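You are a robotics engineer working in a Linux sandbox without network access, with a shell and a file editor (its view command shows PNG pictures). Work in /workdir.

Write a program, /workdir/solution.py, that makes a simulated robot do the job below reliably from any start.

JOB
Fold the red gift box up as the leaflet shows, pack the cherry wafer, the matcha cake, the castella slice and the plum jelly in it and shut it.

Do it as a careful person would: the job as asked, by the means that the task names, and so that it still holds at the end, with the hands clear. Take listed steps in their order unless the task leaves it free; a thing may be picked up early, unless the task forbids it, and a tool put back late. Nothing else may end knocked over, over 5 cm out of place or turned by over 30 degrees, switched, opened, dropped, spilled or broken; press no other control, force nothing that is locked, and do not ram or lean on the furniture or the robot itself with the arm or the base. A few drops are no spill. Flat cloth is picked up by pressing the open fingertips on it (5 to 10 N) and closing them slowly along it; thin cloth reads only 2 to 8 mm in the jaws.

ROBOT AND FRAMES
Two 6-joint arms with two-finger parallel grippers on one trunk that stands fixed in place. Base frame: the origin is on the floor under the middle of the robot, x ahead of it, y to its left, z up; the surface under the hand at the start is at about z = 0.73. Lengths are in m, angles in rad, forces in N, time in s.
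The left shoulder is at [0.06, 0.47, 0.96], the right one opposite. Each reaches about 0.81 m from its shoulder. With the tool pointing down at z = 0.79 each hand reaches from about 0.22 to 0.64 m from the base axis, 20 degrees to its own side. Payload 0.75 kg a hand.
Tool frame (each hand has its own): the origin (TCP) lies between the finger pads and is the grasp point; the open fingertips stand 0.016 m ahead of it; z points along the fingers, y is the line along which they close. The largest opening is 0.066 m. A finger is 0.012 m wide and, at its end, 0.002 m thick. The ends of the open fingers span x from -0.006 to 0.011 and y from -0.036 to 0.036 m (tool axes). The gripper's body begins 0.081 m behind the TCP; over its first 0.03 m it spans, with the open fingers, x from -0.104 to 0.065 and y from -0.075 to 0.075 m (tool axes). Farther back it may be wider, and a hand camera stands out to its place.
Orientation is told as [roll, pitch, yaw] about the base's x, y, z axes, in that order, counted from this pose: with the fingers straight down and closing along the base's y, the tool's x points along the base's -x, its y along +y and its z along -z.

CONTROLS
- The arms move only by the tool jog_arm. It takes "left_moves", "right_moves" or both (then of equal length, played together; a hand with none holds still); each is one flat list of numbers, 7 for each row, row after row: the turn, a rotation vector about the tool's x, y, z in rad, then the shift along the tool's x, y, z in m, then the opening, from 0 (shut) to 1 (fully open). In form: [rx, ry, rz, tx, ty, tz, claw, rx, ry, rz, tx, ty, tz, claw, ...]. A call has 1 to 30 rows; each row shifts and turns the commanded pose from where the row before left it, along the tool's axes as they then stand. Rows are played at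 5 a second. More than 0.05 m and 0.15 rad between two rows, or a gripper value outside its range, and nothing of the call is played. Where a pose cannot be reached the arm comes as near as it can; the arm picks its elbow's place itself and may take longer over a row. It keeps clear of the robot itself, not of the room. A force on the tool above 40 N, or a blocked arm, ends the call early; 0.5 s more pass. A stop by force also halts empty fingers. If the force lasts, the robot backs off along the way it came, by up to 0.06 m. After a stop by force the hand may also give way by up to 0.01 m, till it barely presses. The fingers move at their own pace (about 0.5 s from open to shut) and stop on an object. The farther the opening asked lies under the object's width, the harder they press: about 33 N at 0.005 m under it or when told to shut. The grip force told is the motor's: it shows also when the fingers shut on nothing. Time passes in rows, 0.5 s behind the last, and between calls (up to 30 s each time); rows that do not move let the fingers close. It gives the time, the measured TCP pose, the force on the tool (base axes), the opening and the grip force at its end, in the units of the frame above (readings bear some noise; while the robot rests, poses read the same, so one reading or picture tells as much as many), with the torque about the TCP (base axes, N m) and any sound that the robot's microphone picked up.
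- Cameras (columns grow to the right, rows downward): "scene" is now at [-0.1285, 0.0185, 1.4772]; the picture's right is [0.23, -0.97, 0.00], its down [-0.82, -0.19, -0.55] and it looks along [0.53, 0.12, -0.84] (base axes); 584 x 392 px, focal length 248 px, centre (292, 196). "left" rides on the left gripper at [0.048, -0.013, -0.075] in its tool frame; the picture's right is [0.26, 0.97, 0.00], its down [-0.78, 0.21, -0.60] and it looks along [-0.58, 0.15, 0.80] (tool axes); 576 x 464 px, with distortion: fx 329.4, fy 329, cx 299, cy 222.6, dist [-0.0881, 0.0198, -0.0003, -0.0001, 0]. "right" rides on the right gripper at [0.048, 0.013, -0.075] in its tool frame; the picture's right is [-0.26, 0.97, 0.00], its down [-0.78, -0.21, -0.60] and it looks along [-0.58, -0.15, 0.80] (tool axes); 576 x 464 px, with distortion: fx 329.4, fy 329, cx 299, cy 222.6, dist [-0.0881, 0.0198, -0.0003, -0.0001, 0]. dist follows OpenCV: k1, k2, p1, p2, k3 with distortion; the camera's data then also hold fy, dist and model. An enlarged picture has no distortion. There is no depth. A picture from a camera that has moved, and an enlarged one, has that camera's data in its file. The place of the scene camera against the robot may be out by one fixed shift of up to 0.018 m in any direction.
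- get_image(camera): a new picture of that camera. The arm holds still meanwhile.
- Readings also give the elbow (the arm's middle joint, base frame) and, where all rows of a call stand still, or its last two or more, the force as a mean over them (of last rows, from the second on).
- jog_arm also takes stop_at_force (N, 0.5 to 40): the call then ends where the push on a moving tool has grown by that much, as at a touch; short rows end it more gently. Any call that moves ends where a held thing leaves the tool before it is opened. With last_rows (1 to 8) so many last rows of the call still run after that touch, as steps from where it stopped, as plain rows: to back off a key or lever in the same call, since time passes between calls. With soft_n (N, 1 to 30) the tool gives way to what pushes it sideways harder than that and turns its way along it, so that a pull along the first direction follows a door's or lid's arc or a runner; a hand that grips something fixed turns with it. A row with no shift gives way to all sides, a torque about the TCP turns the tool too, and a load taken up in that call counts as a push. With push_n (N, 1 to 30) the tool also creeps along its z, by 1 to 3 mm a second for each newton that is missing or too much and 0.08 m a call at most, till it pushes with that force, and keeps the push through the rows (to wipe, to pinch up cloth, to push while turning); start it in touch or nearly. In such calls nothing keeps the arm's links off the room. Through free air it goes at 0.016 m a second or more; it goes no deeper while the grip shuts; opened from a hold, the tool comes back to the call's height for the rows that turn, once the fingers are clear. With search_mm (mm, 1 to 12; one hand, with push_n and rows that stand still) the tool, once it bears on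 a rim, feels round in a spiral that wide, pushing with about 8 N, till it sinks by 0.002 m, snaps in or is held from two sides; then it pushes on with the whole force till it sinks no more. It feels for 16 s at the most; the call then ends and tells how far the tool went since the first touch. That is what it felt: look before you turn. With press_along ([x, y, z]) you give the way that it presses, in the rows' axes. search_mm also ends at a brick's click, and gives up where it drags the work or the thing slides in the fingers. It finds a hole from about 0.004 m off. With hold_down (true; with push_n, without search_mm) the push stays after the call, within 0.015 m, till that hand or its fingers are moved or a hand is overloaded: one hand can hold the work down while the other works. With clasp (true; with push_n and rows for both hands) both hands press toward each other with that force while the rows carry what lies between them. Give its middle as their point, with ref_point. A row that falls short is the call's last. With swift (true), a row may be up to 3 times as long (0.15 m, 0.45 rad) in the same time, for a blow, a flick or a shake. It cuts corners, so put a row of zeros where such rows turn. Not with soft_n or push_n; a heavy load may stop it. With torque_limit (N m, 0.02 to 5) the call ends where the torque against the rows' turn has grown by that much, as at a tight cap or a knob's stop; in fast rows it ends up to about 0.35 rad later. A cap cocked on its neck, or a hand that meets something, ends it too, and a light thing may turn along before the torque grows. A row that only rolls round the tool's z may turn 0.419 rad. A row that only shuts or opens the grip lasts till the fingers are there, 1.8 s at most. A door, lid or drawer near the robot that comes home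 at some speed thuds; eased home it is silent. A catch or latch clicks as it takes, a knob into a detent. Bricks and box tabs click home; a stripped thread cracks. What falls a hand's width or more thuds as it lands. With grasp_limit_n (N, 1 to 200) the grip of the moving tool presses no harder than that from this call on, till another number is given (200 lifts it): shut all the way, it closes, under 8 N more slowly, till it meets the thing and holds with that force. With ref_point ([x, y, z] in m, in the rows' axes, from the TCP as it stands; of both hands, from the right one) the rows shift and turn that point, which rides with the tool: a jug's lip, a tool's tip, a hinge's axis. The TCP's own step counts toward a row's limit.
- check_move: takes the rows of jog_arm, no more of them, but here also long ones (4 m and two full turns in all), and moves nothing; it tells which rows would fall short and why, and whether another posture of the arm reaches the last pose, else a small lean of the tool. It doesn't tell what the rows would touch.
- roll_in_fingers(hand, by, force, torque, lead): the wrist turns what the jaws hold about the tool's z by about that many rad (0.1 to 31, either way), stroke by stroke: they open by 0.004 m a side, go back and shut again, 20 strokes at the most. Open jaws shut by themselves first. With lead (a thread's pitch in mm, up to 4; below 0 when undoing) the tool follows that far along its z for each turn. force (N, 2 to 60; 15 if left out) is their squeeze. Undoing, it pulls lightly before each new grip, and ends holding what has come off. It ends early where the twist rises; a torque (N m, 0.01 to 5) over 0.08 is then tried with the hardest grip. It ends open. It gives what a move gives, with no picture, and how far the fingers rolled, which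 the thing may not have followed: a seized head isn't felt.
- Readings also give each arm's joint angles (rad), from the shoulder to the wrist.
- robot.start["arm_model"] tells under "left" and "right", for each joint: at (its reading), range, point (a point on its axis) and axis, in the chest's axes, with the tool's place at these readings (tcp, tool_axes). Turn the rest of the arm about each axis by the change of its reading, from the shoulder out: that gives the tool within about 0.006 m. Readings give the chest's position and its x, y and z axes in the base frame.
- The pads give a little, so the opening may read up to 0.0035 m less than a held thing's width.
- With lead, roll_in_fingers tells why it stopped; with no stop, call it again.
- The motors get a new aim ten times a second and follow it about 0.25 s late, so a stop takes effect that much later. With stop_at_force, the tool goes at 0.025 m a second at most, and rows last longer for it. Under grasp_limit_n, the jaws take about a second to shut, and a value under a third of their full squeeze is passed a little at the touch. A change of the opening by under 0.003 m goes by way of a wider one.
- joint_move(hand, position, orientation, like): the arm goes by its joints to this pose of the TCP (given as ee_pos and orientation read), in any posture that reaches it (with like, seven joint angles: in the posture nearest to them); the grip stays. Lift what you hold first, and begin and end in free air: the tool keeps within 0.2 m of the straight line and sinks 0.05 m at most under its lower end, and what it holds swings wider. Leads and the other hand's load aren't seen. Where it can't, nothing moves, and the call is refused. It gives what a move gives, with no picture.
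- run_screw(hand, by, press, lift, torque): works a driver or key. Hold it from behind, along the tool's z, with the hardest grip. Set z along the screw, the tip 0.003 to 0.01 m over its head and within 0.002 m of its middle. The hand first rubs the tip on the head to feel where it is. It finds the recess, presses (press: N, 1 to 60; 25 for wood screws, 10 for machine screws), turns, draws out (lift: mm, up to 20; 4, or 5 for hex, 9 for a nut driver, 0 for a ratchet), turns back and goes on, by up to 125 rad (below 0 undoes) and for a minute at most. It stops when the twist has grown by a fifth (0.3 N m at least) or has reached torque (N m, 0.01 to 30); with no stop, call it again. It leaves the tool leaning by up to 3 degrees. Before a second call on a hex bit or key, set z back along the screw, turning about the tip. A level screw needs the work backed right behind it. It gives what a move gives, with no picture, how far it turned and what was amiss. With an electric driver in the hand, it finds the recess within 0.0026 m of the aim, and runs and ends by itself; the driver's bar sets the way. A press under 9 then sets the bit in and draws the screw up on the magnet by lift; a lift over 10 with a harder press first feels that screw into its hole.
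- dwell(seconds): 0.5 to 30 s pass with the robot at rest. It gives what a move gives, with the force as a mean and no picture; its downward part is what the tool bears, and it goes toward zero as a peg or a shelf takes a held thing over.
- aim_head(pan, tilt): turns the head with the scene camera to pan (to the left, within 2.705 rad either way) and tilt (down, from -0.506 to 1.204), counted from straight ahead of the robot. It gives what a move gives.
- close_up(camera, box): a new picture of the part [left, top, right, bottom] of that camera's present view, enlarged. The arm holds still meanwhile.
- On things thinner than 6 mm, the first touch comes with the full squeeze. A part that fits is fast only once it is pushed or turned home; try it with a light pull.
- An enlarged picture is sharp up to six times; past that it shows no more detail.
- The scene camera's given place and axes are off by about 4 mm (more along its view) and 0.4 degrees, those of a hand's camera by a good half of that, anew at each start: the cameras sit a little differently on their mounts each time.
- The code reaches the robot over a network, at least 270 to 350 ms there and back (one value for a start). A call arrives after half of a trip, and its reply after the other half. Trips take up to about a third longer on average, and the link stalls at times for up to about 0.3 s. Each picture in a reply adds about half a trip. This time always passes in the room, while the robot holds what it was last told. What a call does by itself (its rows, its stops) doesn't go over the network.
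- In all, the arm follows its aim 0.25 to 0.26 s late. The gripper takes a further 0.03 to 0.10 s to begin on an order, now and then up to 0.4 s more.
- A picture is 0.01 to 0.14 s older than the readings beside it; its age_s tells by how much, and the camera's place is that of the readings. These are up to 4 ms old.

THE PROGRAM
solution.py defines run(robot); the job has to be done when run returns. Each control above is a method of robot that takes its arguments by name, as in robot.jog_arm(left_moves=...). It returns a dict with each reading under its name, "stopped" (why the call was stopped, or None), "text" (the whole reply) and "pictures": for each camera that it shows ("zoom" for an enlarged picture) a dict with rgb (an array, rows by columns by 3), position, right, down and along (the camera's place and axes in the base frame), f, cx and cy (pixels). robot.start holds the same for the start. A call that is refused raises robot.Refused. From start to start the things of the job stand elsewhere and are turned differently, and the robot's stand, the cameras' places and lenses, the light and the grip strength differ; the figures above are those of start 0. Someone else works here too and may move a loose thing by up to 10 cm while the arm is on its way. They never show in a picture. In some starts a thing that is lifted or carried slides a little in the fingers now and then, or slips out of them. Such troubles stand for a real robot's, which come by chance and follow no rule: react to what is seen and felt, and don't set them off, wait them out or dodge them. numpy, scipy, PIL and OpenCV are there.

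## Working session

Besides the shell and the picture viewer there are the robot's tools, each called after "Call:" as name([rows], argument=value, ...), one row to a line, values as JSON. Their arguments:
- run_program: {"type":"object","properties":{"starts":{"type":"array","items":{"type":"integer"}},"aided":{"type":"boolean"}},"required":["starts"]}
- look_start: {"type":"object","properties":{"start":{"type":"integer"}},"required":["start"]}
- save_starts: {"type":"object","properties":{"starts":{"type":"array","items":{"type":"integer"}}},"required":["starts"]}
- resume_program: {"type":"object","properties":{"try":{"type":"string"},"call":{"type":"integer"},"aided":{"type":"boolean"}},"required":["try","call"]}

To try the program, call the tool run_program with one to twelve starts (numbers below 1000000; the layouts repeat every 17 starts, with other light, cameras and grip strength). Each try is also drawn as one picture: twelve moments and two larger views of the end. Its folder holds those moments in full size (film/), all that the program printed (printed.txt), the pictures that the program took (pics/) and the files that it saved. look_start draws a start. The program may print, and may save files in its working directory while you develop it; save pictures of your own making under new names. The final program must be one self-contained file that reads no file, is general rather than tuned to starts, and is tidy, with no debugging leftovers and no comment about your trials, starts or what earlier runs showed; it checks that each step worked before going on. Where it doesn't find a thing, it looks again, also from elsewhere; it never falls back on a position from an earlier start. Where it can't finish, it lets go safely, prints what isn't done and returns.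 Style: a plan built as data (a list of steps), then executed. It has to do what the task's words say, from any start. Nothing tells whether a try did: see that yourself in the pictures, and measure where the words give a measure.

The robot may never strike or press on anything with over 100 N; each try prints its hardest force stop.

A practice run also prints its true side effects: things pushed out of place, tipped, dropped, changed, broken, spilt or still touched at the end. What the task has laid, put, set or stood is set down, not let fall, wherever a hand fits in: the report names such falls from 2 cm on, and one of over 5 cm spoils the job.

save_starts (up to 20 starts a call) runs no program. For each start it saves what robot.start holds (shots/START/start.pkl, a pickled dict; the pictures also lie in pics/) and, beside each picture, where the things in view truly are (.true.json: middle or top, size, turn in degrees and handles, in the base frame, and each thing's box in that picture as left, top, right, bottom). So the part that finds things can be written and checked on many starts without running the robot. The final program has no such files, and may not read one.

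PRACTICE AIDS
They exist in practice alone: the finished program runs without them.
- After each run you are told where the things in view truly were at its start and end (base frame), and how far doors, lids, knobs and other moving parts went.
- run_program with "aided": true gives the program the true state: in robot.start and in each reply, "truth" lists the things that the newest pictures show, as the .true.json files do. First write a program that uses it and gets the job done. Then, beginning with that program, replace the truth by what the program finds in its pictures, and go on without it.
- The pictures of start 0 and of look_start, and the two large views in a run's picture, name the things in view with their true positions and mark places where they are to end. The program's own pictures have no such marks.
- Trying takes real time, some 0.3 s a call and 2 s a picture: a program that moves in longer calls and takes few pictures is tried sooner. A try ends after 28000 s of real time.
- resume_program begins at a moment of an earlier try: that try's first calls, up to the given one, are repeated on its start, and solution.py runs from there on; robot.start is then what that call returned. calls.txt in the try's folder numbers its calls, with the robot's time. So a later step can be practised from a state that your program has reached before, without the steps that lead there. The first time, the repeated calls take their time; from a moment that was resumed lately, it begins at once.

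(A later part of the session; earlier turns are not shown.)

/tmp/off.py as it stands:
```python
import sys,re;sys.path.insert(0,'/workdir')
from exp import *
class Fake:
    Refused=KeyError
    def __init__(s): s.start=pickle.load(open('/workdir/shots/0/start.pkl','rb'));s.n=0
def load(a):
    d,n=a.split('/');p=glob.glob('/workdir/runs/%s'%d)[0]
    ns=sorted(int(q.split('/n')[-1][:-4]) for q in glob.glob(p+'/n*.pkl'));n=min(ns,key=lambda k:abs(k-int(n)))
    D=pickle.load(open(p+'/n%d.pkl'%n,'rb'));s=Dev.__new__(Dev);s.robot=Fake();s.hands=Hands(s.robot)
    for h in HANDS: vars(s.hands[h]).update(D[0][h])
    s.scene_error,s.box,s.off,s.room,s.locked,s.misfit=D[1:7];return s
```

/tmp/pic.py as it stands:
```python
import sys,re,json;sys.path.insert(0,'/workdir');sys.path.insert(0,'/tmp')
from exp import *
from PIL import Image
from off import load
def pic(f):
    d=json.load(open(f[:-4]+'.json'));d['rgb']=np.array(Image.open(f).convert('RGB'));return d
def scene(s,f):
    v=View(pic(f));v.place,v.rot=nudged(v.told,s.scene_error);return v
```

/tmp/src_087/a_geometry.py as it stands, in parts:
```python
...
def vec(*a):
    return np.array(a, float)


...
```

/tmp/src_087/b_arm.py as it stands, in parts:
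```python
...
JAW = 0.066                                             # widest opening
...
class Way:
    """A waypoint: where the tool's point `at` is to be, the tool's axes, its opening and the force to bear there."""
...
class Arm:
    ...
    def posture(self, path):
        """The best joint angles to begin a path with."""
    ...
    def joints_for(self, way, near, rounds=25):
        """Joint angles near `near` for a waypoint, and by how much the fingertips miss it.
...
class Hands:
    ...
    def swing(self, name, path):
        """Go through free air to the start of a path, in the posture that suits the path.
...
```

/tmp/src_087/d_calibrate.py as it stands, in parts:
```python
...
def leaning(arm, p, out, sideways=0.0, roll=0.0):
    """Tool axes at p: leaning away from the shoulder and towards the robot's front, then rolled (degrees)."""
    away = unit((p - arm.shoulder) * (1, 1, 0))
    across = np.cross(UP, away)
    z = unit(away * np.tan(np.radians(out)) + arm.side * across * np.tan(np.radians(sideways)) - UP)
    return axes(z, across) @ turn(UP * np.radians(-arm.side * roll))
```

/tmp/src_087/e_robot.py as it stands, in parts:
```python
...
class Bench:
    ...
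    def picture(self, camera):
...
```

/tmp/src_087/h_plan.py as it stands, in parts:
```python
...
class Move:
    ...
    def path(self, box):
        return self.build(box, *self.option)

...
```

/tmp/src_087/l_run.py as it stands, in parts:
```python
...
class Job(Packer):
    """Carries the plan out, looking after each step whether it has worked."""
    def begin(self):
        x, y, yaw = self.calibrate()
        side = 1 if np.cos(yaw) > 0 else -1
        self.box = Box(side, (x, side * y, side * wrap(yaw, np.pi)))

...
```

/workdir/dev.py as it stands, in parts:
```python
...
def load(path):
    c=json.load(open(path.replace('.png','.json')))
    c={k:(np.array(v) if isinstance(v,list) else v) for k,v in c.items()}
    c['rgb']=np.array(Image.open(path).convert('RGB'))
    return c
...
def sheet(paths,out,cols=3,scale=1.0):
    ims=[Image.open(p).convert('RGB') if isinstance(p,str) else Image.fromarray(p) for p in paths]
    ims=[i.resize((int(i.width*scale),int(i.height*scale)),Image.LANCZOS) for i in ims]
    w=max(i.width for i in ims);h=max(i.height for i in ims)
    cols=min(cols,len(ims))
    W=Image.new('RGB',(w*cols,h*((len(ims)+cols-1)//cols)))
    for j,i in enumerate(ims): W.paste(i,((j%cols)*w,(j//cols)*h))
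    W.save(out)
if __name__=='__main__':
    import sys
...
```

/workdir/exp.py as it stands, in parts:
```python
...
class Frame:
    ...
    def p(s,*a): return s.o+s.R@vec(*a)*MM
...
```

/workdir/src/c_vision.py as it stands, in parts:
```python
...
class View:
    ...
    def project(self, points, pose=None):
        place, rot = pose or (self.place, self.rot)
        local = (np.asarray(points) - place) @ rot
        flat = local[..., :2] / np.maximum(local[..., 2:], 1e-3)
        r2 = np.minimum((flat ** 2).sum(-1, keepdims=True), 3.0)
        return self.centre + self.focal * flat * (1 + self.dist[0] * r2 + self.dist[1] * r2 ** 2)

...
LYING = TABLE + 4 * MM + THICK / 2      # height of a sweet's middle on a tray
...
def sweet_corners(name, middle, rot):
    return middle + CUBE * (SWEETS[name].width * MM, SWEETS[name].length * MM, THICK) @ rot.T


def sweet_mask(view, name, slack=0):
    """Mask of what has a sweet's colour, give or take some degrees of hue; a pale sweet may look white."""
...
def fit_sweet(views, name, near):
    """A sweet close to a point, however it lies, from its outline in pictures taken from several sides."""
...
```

```bash
cd /workdir; d=runs/090_start1026; ls $d/pics/*.png | sed 's/.*\///' | tail -135 | tr '\n' ' '; echo; awk '$1>=520{printf "%s:%s:%s ", $1,$2,substr($4,1,3)}' $d/calls.txt
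```

```text
430_zoom.png 432_zoom.png 438_scene.png 439_zoom.png 441_zoom.png 457_scene.png 458_zoom.png 460_zoom.png 483_scene.png 484_zoom.png 486_zoom.png 502_scene.png 503_zoom.png 504_scene.png 505_zoom.png 506_zoom.png 508_zoom.png 509_left.png 518_left.png 522_scene.png 523_zoom.png 524_zoom.png 525_scene.png 526_zoom.png 528_zoom.png 529_right.png 540_scene.png 541_zoom.png 542_zoom.png 543_scene.png 544_zoom.png 546_left.png 548_left.png 551_right.png 553_zoom.png 554_right.png 556_right.png 558_right.png 560_right.png 573_scene.png 574_zoom.png 575_zoom.png 576_scene.png 577_zoom.png 579_left.png 581_left.png 584_right.png 586_zoom.png 587_right.png 589_right.png 591_right.png 593_right.png 606_scene.png 607_zoom.png 608_zoom.png 609_scene.png 610_zoom.png 612_left.png 614_left.png 617_right.png 619_right.png 622_zoom.png 623_right.png 625_right.png 627_right.png 629_right.png 642_scene.png 643_zoom.png 644_zoom.png 645_scene.png 646_zoom.png 648_left.png 650_left.png 653_right.png 655_right.png 658_zoom.png 659_right.png 661_right.png 663_right.png 665_right.png 667_right.png 680_scene.png 681_zoom.png 682_zoom.png 683_scene.png 684_zoom.png 686_zoom.png 687_right.png 689_right.png 691_right.png 693_right.png 695_right.png 707_scene.png 708_zoom.png 709_zoom.png 710_scene.png 711_zoom.png 713_zoom.png 714_right.png 716_right.png 718_right.png 720_right.png 737_scene.png 738_zoom.png 739_zoom.png 740_scene.png 741_zoom.png 743_zoom.png 744_right.png 746_right.png 748_right.png 750_right.png 762_scene.png 763_zoom.png 764_zoom.png 765_scene.png 766_zoom.png 768_zoom.png 769_right.png 771_right.png 773_right.png 775_right.png 787_scene.png 788_zoom.png 789_zoom.png 790_scene.png 791_zoom.png 793_zoom.png 794_right.png 796_right.png 798_right.png 800_right.png 812_scene.png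 813_zoom.png 814_zoom.png 
520:1357.2:jog 521:1358.6:jog 522:1359.7:jog 523:1360.8:jog 524:1362.1:jog 525:1364.0:jog 526:1365.7:jog 527:1369.2:jog 528:1369.6:get 529:1370.2:clo 530:1371.6:clo 531:1372.2:get 532:1372.8:clo 533:1374.5:jog 534:1375.0:get 535:1378.1:jog 536:1378.5:get 537:1381.7:jog 538:1383.3:jog 539:1383.7:get 540:1387.0:jog 541:1387.4:clo 542:1387.9:get 543:1391.5:jog 544:1391.9:get 545:1396.1:jog 546:1396.5:get 547:1400.7:jog 548:1401.1:get 549:1407.3:jog 550:1409.4:jog 551:1411.3:jog 552:1412.6:jog 553:1413.9:jog 554:1415.2:jog 555:1416.3:jog 556:1417.4:jog 557:1418.7:jog 558:1420.5:jog 559:1422.2:jog 560:1425.7:jog 561:1426.1:get 562:1426.7:clo 563:1428.1:clo 564:1428.7:get 565:1429.3:clo 566:1431.1:jog 567:1431.4:get 568:1434.6:jog 569:1435.0:get 570:1438.1:jog 571:1439.6:jog 572:1440.0:get 573:1443.2:jog 574:1443.5:get 575:1446.8:jog 576:1450.3:jog 577:1450.7:clo 578:1451.3:get 579:1454.9:jog 580:1455.4:get 581:1459.5:jog 582:1459.9:get 583:1464.1:jog 584:1464.5:get 585:1469.3:jog 586:1471.6:jog 587:1473.5:jog 588:1474.8:jog 589:1476.1:jog 590:1477.4:jog 591:1478.6:jog 592:1479.7:jog 593:1481.0:jog 594:1482.7:jog 595:1484.4:jog 596:1490.0:jog 597:1490.3:get 598:1490.9:clo 599:1492.2:clo 600:1492.8:get 601:1493.4:clo 602:1495.1:jog 603:1495.6:get 604:1498.7:jog 605:1499.1:get 606:1502.2:jog 607:1503.7:jog 608:1504.1:get 609:1507.3:jog 610:1507.7:get 611:1510.9:jog 612:1514.4:jog 613:1514.8:clo 614:1515.4:get 615:1517.5:jog 616:1517.9:get 617:1521.3:jog 618:1521.7:get 619:1525.8:jog 620:1526.2:get 621:1530.3:jog 622:1530.8:get 623:1535.8:jog 624:1538.3:jog 625:1540.2:jog 626:1541.5:jog 627:1542.6:jog 628:1543.9:jog 629:1545.0:jog 630:1546.1:jog 631:1547.4:jog 632:1549.2:jog 633:1550.9:jog 634:1556.4:jog 635:1557.0:get 636:1557.6:clo 637:1559.0:clo 638:1559.7:get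 639:1560.3:clo 640:1564.7:jog 641:1565.1:clo 642:1565.7:get 643:1567.8:jog 644:1568.2:get 645:1571.2:jog 646:1571.5:get 647:1575.6:jog 648:1576.0:get 649:1580.2:jog 650:1580.7:get 651:1585.9:jog 652:1588.2:jog 653:1590.2:jog 654:1591.5:jog 655:1592.6:jog 656:1593.9:jog 657:1595.0:jog 658:1596.4:jog 659:1597.9:jog 660:1599.6:jog 661:1605.5:jog 662:1605.9:get 663:1606.5:clo 664:1608.0:clo 665:1608.8:get 666:1609.3:clo 667:1613.4:jog 668:1613.9:clo 669:1614.4:get 670:1617.8:jog 671:1618.2:get 672:1622.3:jog 673:1622.8:get 674:1626.9:jog 675:1627.3:get 676:1633.2:jog 677:1634.9:jog 678:1636.2:jog 679:1637.5:jog 680:1638.8:jog 681:1639.9:jog 682:1642.6:jog 683:1644.6:jog 684:1645.9:jog 685:1647.0:jog 686:1648.3:jog 687:1649.3:jog 688:1650.6:jog 689:1652.4:jog 690:1654.6:jog 691:1657.3:jog 692:1657.7:get 693:1658.3:clo 694:1659.8:clo 695:1660.5:get 696:1661.1:clo 697:1665.1:jog 698:1665.6:clo 699:1666.1:get 700:1669.5:jog 701:1669.8:get 702:1674.0:jog 703:1674.4:get 704:1678.5:jog 705:1678.8:get 706:1683.9:jog 707:1685.7:jog 708:1687.1:jog 709:1688.3:jog 710:1689.4:jog 711:1690.9:jog 712:1693.3:jog 713:1694.6:jog 714:1697.3:jog 715:1698.4:joi 716:1699.5:joi 717:1700.0:get 718:1700.6:clo 719:1701.9:clo 720:1702.6:get 721:1703.2:clo 722:1707.2:jog 723:1707.6:clo 724:1708.2:get 725:1711.6:jog 726:1712.0:get 727:1716.2:jog 728:1716.7:get 729:1720.8:jog 730:1721.1:get 731:1726.3:jog 732:1728.0:jog 733:1729.3:jog 734:1730.4:jog 735:1731.7:jog 736:1733.2:jog 737:1735.7:jog 738:1737.0:jog 739:1739.5:jog 740:1740.7:joi 741:1741.8:joi 742:1742.2:get 743:1742.8:clo 744:1744.2:clo 745:1744.9:get 746:1745.6:clo 747:1749.5:jog 748:1749.9:clo 749:1750.5:get 750:1753.9:jog 751:1754.2:get 752:1758.3:jog 753:1758.7:get 754:1762.8:jog 755:1763.2:get 756:1769.1:jog 757:1770.9:jog 758:1772.2:jog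 759:1773.5:jog 760:1774.8:jog 761:1776.2:jog 762:1778.8:jog 763:1780.1:jog 764:1782.8:jog 765:1784.0:joi 766:1785.0:joi 767:1785.5:get 768:1786.0:clo 769:1787.5:clo 
```

View /workdir/runs/090_start1026/film.png

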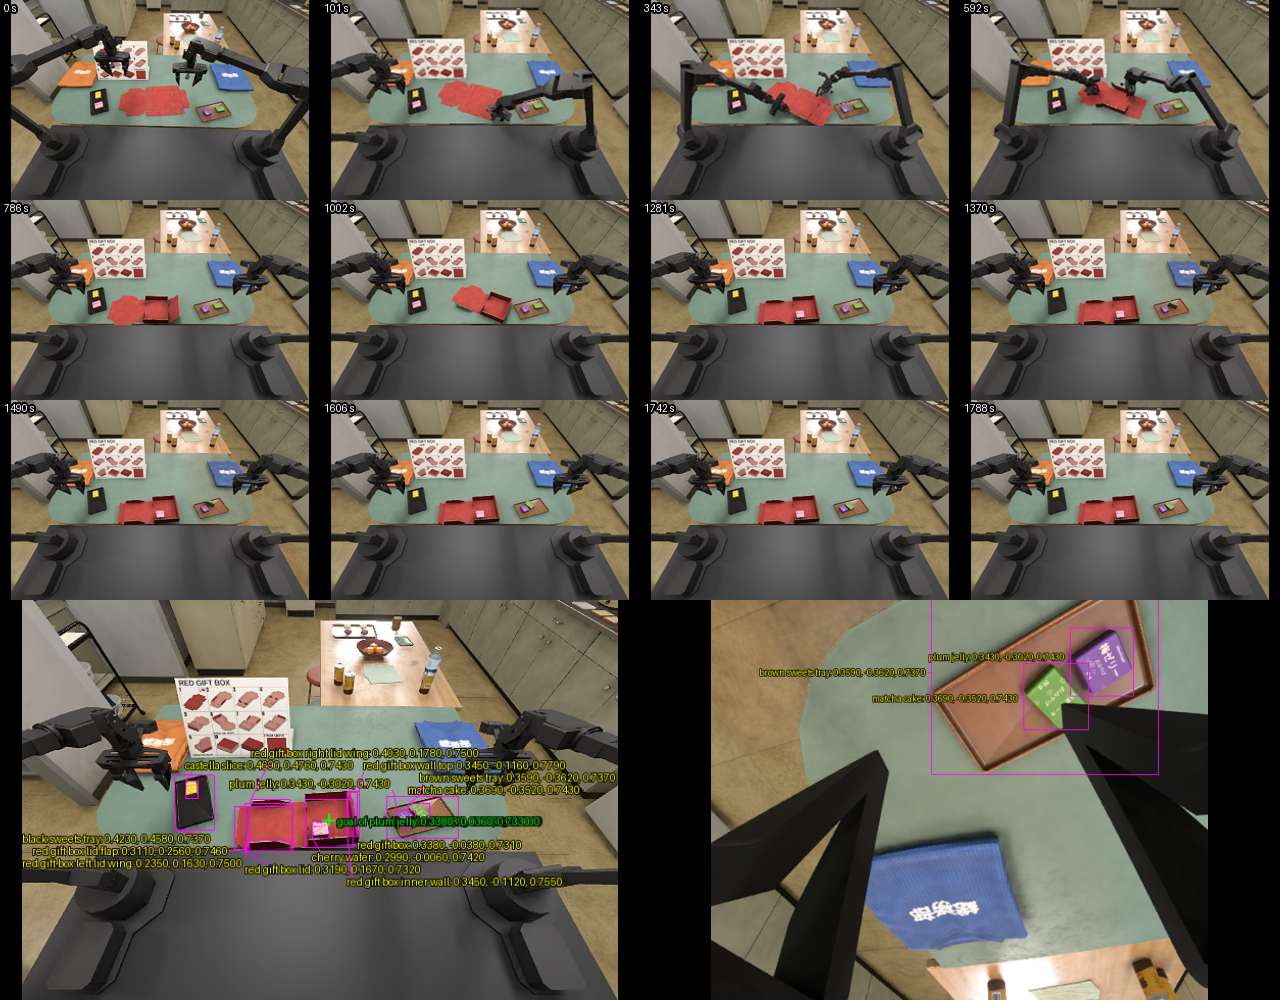

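```bash
cd /workdir; p=runs/090_start1026/pics; python3 dev.py 5 0.55 $p/{526_zoom,529_right,544_zoom,554_right,558_right,577_zoom,587_right,591_right,610_zoom,627_right,646_zoom,665_right,684_zoom,693_right,711_zoom,714_right,741_zoom,744_right,769_right,794_right}.png; awk '$1>=505 && $1<=530{printf "%s:%s:%s ", $1,$2,substr($4,1,3)}' runs/090_start1026/calls.txt
```

```text
505:1326.8:jog 506:1327.1:get 507:1330.5:jog 508:1330.9:clo 509:1331.5:get 510:1335.1:jog 511:1335.5:get 512:1339.6:jog 513:1340.0:get 514:1344.1:jog 515:1344.5:get 516:1351.0:jog 517:1352.9:jog 518:1354.8:jog 519:1356.1:jog 520:1357.2:jog 521:1358.6:jog 522:1359.7:jog 523:1360.8:jog 524:1362.1:jog 525:1364.0:jog 526:1365.7:jog 527:1369.2:jog 528:1369.6:get 529:1370.2:clo 530:1371.6:clo 
```

View /workdir/pics/s.png

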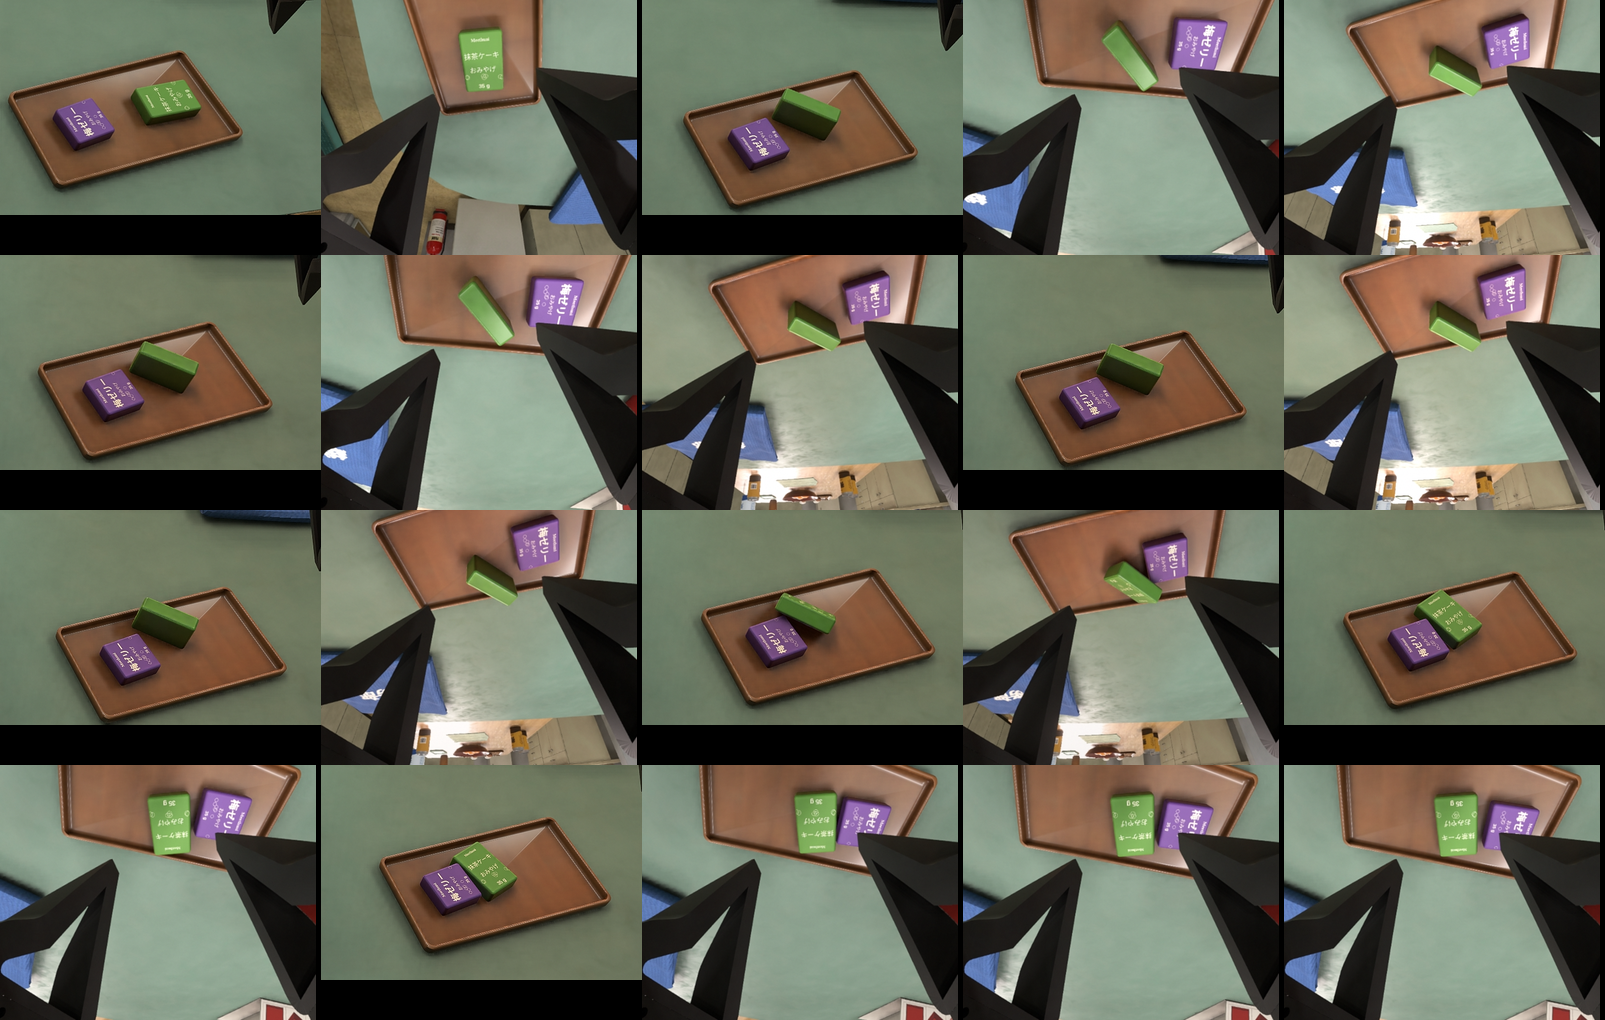

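```bash
cd /workdir; p=runs/090_start1026/pics; cat $p/558_right.json | tr -d ' \n'; echo; ls $p/*.png | sed 's/.*\///' | head -32 | tr '\n' ' '; sed -n 95,235p src/b_arm.py
```

```text
{"position":[0.259,-0.3945,0.9335],"right":[-0.1018,0.9945,0.028],"down":[0.6699,0.0477,0.7409],"along":[0.7355,0.0943,-0.671],"f":329.4,"cx":299.0,"cy":222.6,"fy":329.0,"dist":[-0.0881,0.0198,-0.0003,-0.0001,0],"model":"radial","age_s":0.029}
000_left.png 000_right.png 000_scene.png 005_scene.png 006_zoom.png 008_left.png 011_left.png 013_left.png 016_left.png 018_left.png 021_left.png 023_left.png 027_right.png 030_right.png 032_right.png 035_right.png 037_right.png 040_right.png 042_right.png 046_scene.png 047_zoom.png 048_scene.png 049_zoom.png 052_zoom.png 065_scene.png 066_zoom.png 069_zoom.png 081_scene.png 082_zoom.png 085_zoom.png 100_scene.png 101_zoom.png             hinges.append(rot @ hinge)
            step = turn(hinge * angle)
            shift = shift + rot @ (point - step @ point)
            rot = rot @ step
        tcp, places, hinges = rot @ self.tcp + shift, np.array(places), np.array(hinges)
        return tcp, rot @ self.tool, np.vstack([np.cross(hinges, tcp - places).T, hinges.T]), places

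    def invert(self, tcp, rot, q):
        """Joint angles near q for a pose, and by how much they miss it."""
        weight = vec(1, 1, 1, 0.2, 0.2, 0.2)
        for _ in range(60):
            p, r, jac, _ = self.chain(q)
            miss = weight * np.r_[tcp - p, turn_of(rot @ r.T)]
            if np.abs(miss).max() < 2e-5:
                break
            jac = jac * weight[:, None]
            step = jac.T @ np.linalg.solve(jac @ jac.T + 1e-5 * np.eye(6), miss)
            q = np.clip(q + step * min(1.0, 0.3 / np.abs(step).max()), *self.limits.T)
        return q, np.linalg.norm(miss)

    def postures(self, tcp, rot):
        """Joint angles along paths of tool poses (the last axis before the vectors runs along a path).

        Gives them for the wrist bent either way, with how ill each path suits the arm (over 1 is doubtful)."""
        _, tool, jac, at = self.straight
        upper, fore, hinges = at[2] - at[1], at[4] - at[2], jac[3:].T
        ahead = np.cross(hinges[1], UP)
        wrist = tcp - rot @ WRIST - self.shoulder - self.error[6:9]
        a, b, far = np.linalg.norm(upper), np.linalg.norm(fore), np.linalg.norm(wrist, axis=-1)
        span, rise = np.clip(far, 0.05, a + b - 1e-4), np.arcsin(wrist[..., 2] / far)
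        pitch = np.arctan2(upper[2], upper @ ahead) - rise - np.arccos((a * a + span ** 2 - b * b) / (2 * a * span))
        droop = np.arctan2(fore[2], fore @ ahead) - rise + np.arccos((b * b + span ** 2 - a * a) / (2 * b * span))
        swing = np.arctan2(np.cross(ahead, wrist) @ hinges[0], wrist @ ahead)
        basis = np.stack([hinges[3], hinges[4], np.cross(hinges[3], hinges[4])], 1)
        m = basis.T @ turns(hinges[1], -droop) @ turns(hinges[0], -swing) @ rot @ tool.T @ basis
        q = np.stack([swing, pitch, droop - pitch, np.arctan2(m[..., 1, 0], -m[..., 2, 0]),
                      np.arccos(np.clip(m[..., 0, 0], -1, 1)),
                      np.arctan2(m[..., 0, 1], m[..., 0, 2]) * np.sign(hinges[3] @ hinges[5])], -1)
        crossed = np.abs(wrap(np.diff(q[..., 3], prepend=q[..., :1, 3]))) > np.pi / 2     # the wrist passes straight
        flipped = (np.cumsum(crossed, -1) % 2 == 1)[..., None]
        other = q * (1, 1, 1, 1, -1, 1) + (0, 0, 0, np.pi, 0, np.pi)
        q = np.unwrap(np.stack([np.where(flipped, other, q), np.where(flipped, q, other)]), axis=-2)
        middle = (q.max(-2, keepdims=True) + q.min(-2, keepdims=True)) / 2
        q = q + wrap(middle) - middle - self.error[:6]
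        room = np.minimum(q - self.limits[:, 0], self.limits[:, 1] - q).min(-1)
        strain = (excess(far, REACH - 0.03, REACH) + excess(np.abs(q[..., 4]), 0.6, 0.25) + excess(room, 0.35, 0.12)
                  + excess(room, 0.12, 0.05) + 0.2 * excess(np.abs(q[..., 3]), 1.2, 2.4))
        return q, strain.max(-1)

    def posture(self, path):
        """The best joint angles to begin a path with."""
        q, strain = self.postures(*poses(path))
        starts = q[strain.argsort(), 0]
        for start in starts[:2 * (strain.min() > 1)]:
            try:
                self.track(in_rows({self.name: path[0]}, {self.name: path})[self.name], start)
                return start
            except Trouble:
                continue
        return starts[0]

    def elbow(self, q):
        _, _, jac, at = self.straight
        return self.shoulder + turns(jac[3:, 0], q[..., 0]) @ turns(jac[3:, 1], q[..., 1]) @ (at[2] - at[1])

    def weight_torque(self, q):
        tcp, rot, jac, at = self.chain(q)
        masses = vec(0, 0.8, 0.35, 0.4, 0.12, 0.45)
        centres = np.array([at[0], (at[1] + at[2]) / 2, 0.4 * at[2] + 0.6 * at[3], (at[3] + at[4]) / 2,
                            (at[4] + at[5]) / 2, tcp - rot @ vec(0.005, 0, 0.1)])
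        return np.array([jac[3:, j] @ np.cross(masses[j:] @ (centres[j:] - at[j]), -9.81 * UP)
                         for j in range(6)])

    def read(self, reply):
        rot = Rotation.from_euler("xyz", reply[self.name + "_orientation"]).as_matrix() @ DOWNWARD
        self.q = self.invert(np.array(reply[self.name + "_ee_pos"]), rot,
                             np.array(reply[self.name + "_joint angles"])[JOINTS])[0]
        self.width = reply[self.name + "_width"]

    def read_camera(self, place, rot):
        """Joint angles from the camera pose told with a picture, which is newer than the last reading."""
        if self.mount is None:
            tcp, tool = self.chain(self.q)[:2]
            self.mount = (tool.T @ (place - tcp), tool.T @ rot)
        tool = rot @ self.mount[1].T
        self.q = self.invert(place - tool @ self.mount[0], tool, self.q)[0]

    def settle(self, tcp, rot, gap):
        """Take this commanded pose as the one that the next rows start from."""
        self.command, self.aim, self.sense = (tcp, rot), self.q, np.zeros(6)
        self.way, self.adrift, self.doubtful = Way(*self.tip(), gap), False, False

    def true_tool(self, q, error=None):
        error = self.error if error is None else error
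        tcp, rot = self.chain(q + error[:6])[:2]
        tilt = turn((*error[15:], 0))
        return self.shoulder + tilt @ (tcp - self.shoulder) + error[6:9], tilt @ rot

    def tip(self, at=TIP):
        """Where a point of the tool truly is, and the tool's true axes."""
        tcp, rot = self.true_tool(self.q)
        return tcp + rot @ at, rot

    def lag(self):
        """By how much the tool is off its waypoint."""
        return self.tip(self.way.at)[0] - self.way.p

    def joints_for(self, way, near, rounds=25):
        """Joint angles near `near` for a waypoint, and by how much the fingertips miss it.

        With the wrist nearly straight or the arm stretched, the tool's axes give way before its tip does."""
        weight = vec(1, 1, 1, 0.02, 0.02, 0.02)
        damping = vec(0.002, 0.002, 0.002, 0.004, 0.001, 0.001)
        low, high = self.limits[:, 0] + 0.04, self.limits[:, 1] - 0.04
        low[2] = 0.55
        q, tilt = np.array(near, float), turn((*self.error[15:], 0))
        aim, aim_rot = self.shoulder + tilt.T @ (way.p - self.error[6:9] - self.shoulder), tilt.T @ way.rot
        for _ in range(rounds + 2):
            tcp, rot, jac, _ = self.chain(q + self.error[:6])
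            miss = np.r_[aim - tcp - rot @ way.at, turn_of(aim_rot @ rot.T)]
            jac[:3] += np.cross(jac[3:].T, rot @ way.at).T
            jac = jac * weight[:, None]
            for _ in range(2):
                step = np.linalg.solve(jac.T @ jac + np.diag(damping ** 2), jac.T @ (weight * miss))
                jac = jac * ~((q <= low) & (step < 0) | (q >= high) & (step > 0))
            q = np.clip(q + step * min(1.0, 0.3 / (np.abs(step).max() + 1e-9)), low, high)
            if np.abs(step).max() < 2e-4:
                break
        return q, np.linalg.norm(miss[:3]), np.linalg.norm(miss[3:])

    def track(self, ways, q):
        """Joint angles along closely spaced waypoints, from q on."""
        steps = []
        for way in ways:
            q, miss, askew = self.joints_for(way, q, 3)
            if miss > 4 * MM or askew > 0.3:
                raise Trouble("the %s hand cannot reach %s" % (self.name, np.round(way.p, 3)))
            steps.append((way, q))
        return steps

    def sweep(self, path):
```

```bash
cd /workdir; cat > /tmp/x4.py <<'E'
import sys,pickle,glob,json;sys.path.insert(0,'/workdir');sys.path.insert(0,'/tmp')
from pic import *
def replay(run,start):
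    P=sorted(glob.glob('/workdir/runs/%s/pics/*.png'%run))[3:]
    class R:
        Refused=KeyError;n=0;last={}
        def nxt(s,c):
            f=[p for p in s.P if c in p.split('/')[-1]][0];s.P.remove(f);return dict(text='',pictures={c:pic(f)})
        def get_image(s,camera): return s.nxt(camera)
        def close_up(s,**k): return s.nxt('zoom')
        def aim_head(s,**k): pass
    r=R();r.P=list(P);r.start=pickle.load(open('/workdir/shots/%d/start.pkl'%start,'rb'))
    j=Job(r)
    def move(paths,**k):
        for h,w in paths.items():
            a=j.hands[h];w=w[-1] if isinstance(w,list) else w;a.q=a.joints_for(w,a.posture([w]))[0];a.way=w
    j.hands.move=move;j.hands.jump=lambda h,w:move({h:w});j.hands.swing=lambda h,p:move({h:p[0]});j.hands.listen=lambda r:r
    j.begin();return j,P
if __name__=='__main__':
    j,P=replay('090_start1026',1026);print(j.gains)
    sets=[];tiles=[]
    for ns in ((556,558,560),(589,591,593),(625,627,629),(663,665,667),(691,693,695),(716,718,720),(746,748,750)):
        views=[];aim=vec(0.385,-0.355,LYING+0.01)
        for n,roll in zip(ns,(-70,0,70)):
            rot=leaning(j.hands['right'],aim,12,0,roll);j.hands.swing('right',[Way(aim-rot@vec(-0.04,0,0.11),rot,JAW)])
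            j.robot.P=[p for p in P if '/%03d_'%n in p];views.append(j.picture('right'))
        sets.append((views,'matcha cake',aim));f=fit_sweet(views,'matcha cake',aim);print(round(f.score,2),f.middle,f.rot[2])
        for v in views:
            c=v.project(aim).astype(int);im=v.rgb.astype(np.uint8).copy();m=sweet_mask(v,'matcha cake');u=sweet_mask(v,'matcha cake',18)
            k=im.copy();k[u]=(0,0,255);k[m]=255
            cv2.polylines(k,[cv2.convexHull(v.project(sweet_corners('matcha cake',f.middle,f.rot)).astype(np.int32))],True,(255,0,0))
            tiles+=[cv2.getRectSubPix(a,(190,170),tuple(map(float,c))) for a in (im,k)]
    pickle.dump(sets,open('/tmp/edge1026.pkl','wb'))
    import dev;dev.sheet(tiles,'/workdir/pics/edge1026.png',6)
E
time python3 /tmp/x4.py
```

```text
calib [ 0.4585 -0.0172  0.093 ] scene [ 0.3  0.3 -4.8 -8.1 -0.4 -1.9] chi 34.90489028164355 190 shots [7, 7]
{'scene': 1.20381760597229, 'left': 1.105849027633667, 'right': 1.0}
0.78 [ 0.3832 -0.3762  0.7535] [-0.8737 -0.0327 -0.4853]
0.76 [ 0.3797 -0.377   0.7559] [-0.9035 -0.0317 -0.4275]
0.78 [ 0.388  -0.37    0.7558] [-0.8681 -0.1073 -0.4846]
0.77 [ 0.3961 -0.3631  0.7546] [-0.8697 -0.0795 -0.4872]
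0.93 [ 0.3792 -0.3498  0.7526] [ 0.7711 -0.0334  0.6358]
0.88 [ 0.3821 -0.3558  0.7444] [0.0435 0.1295 0.9906]
0.87 [ 0.3737 -0.3519  0.7416] [-0.0016  0.0548  0.9985]
real	0m6.645s
user	0m6.122s
sys	0m0.474s
```

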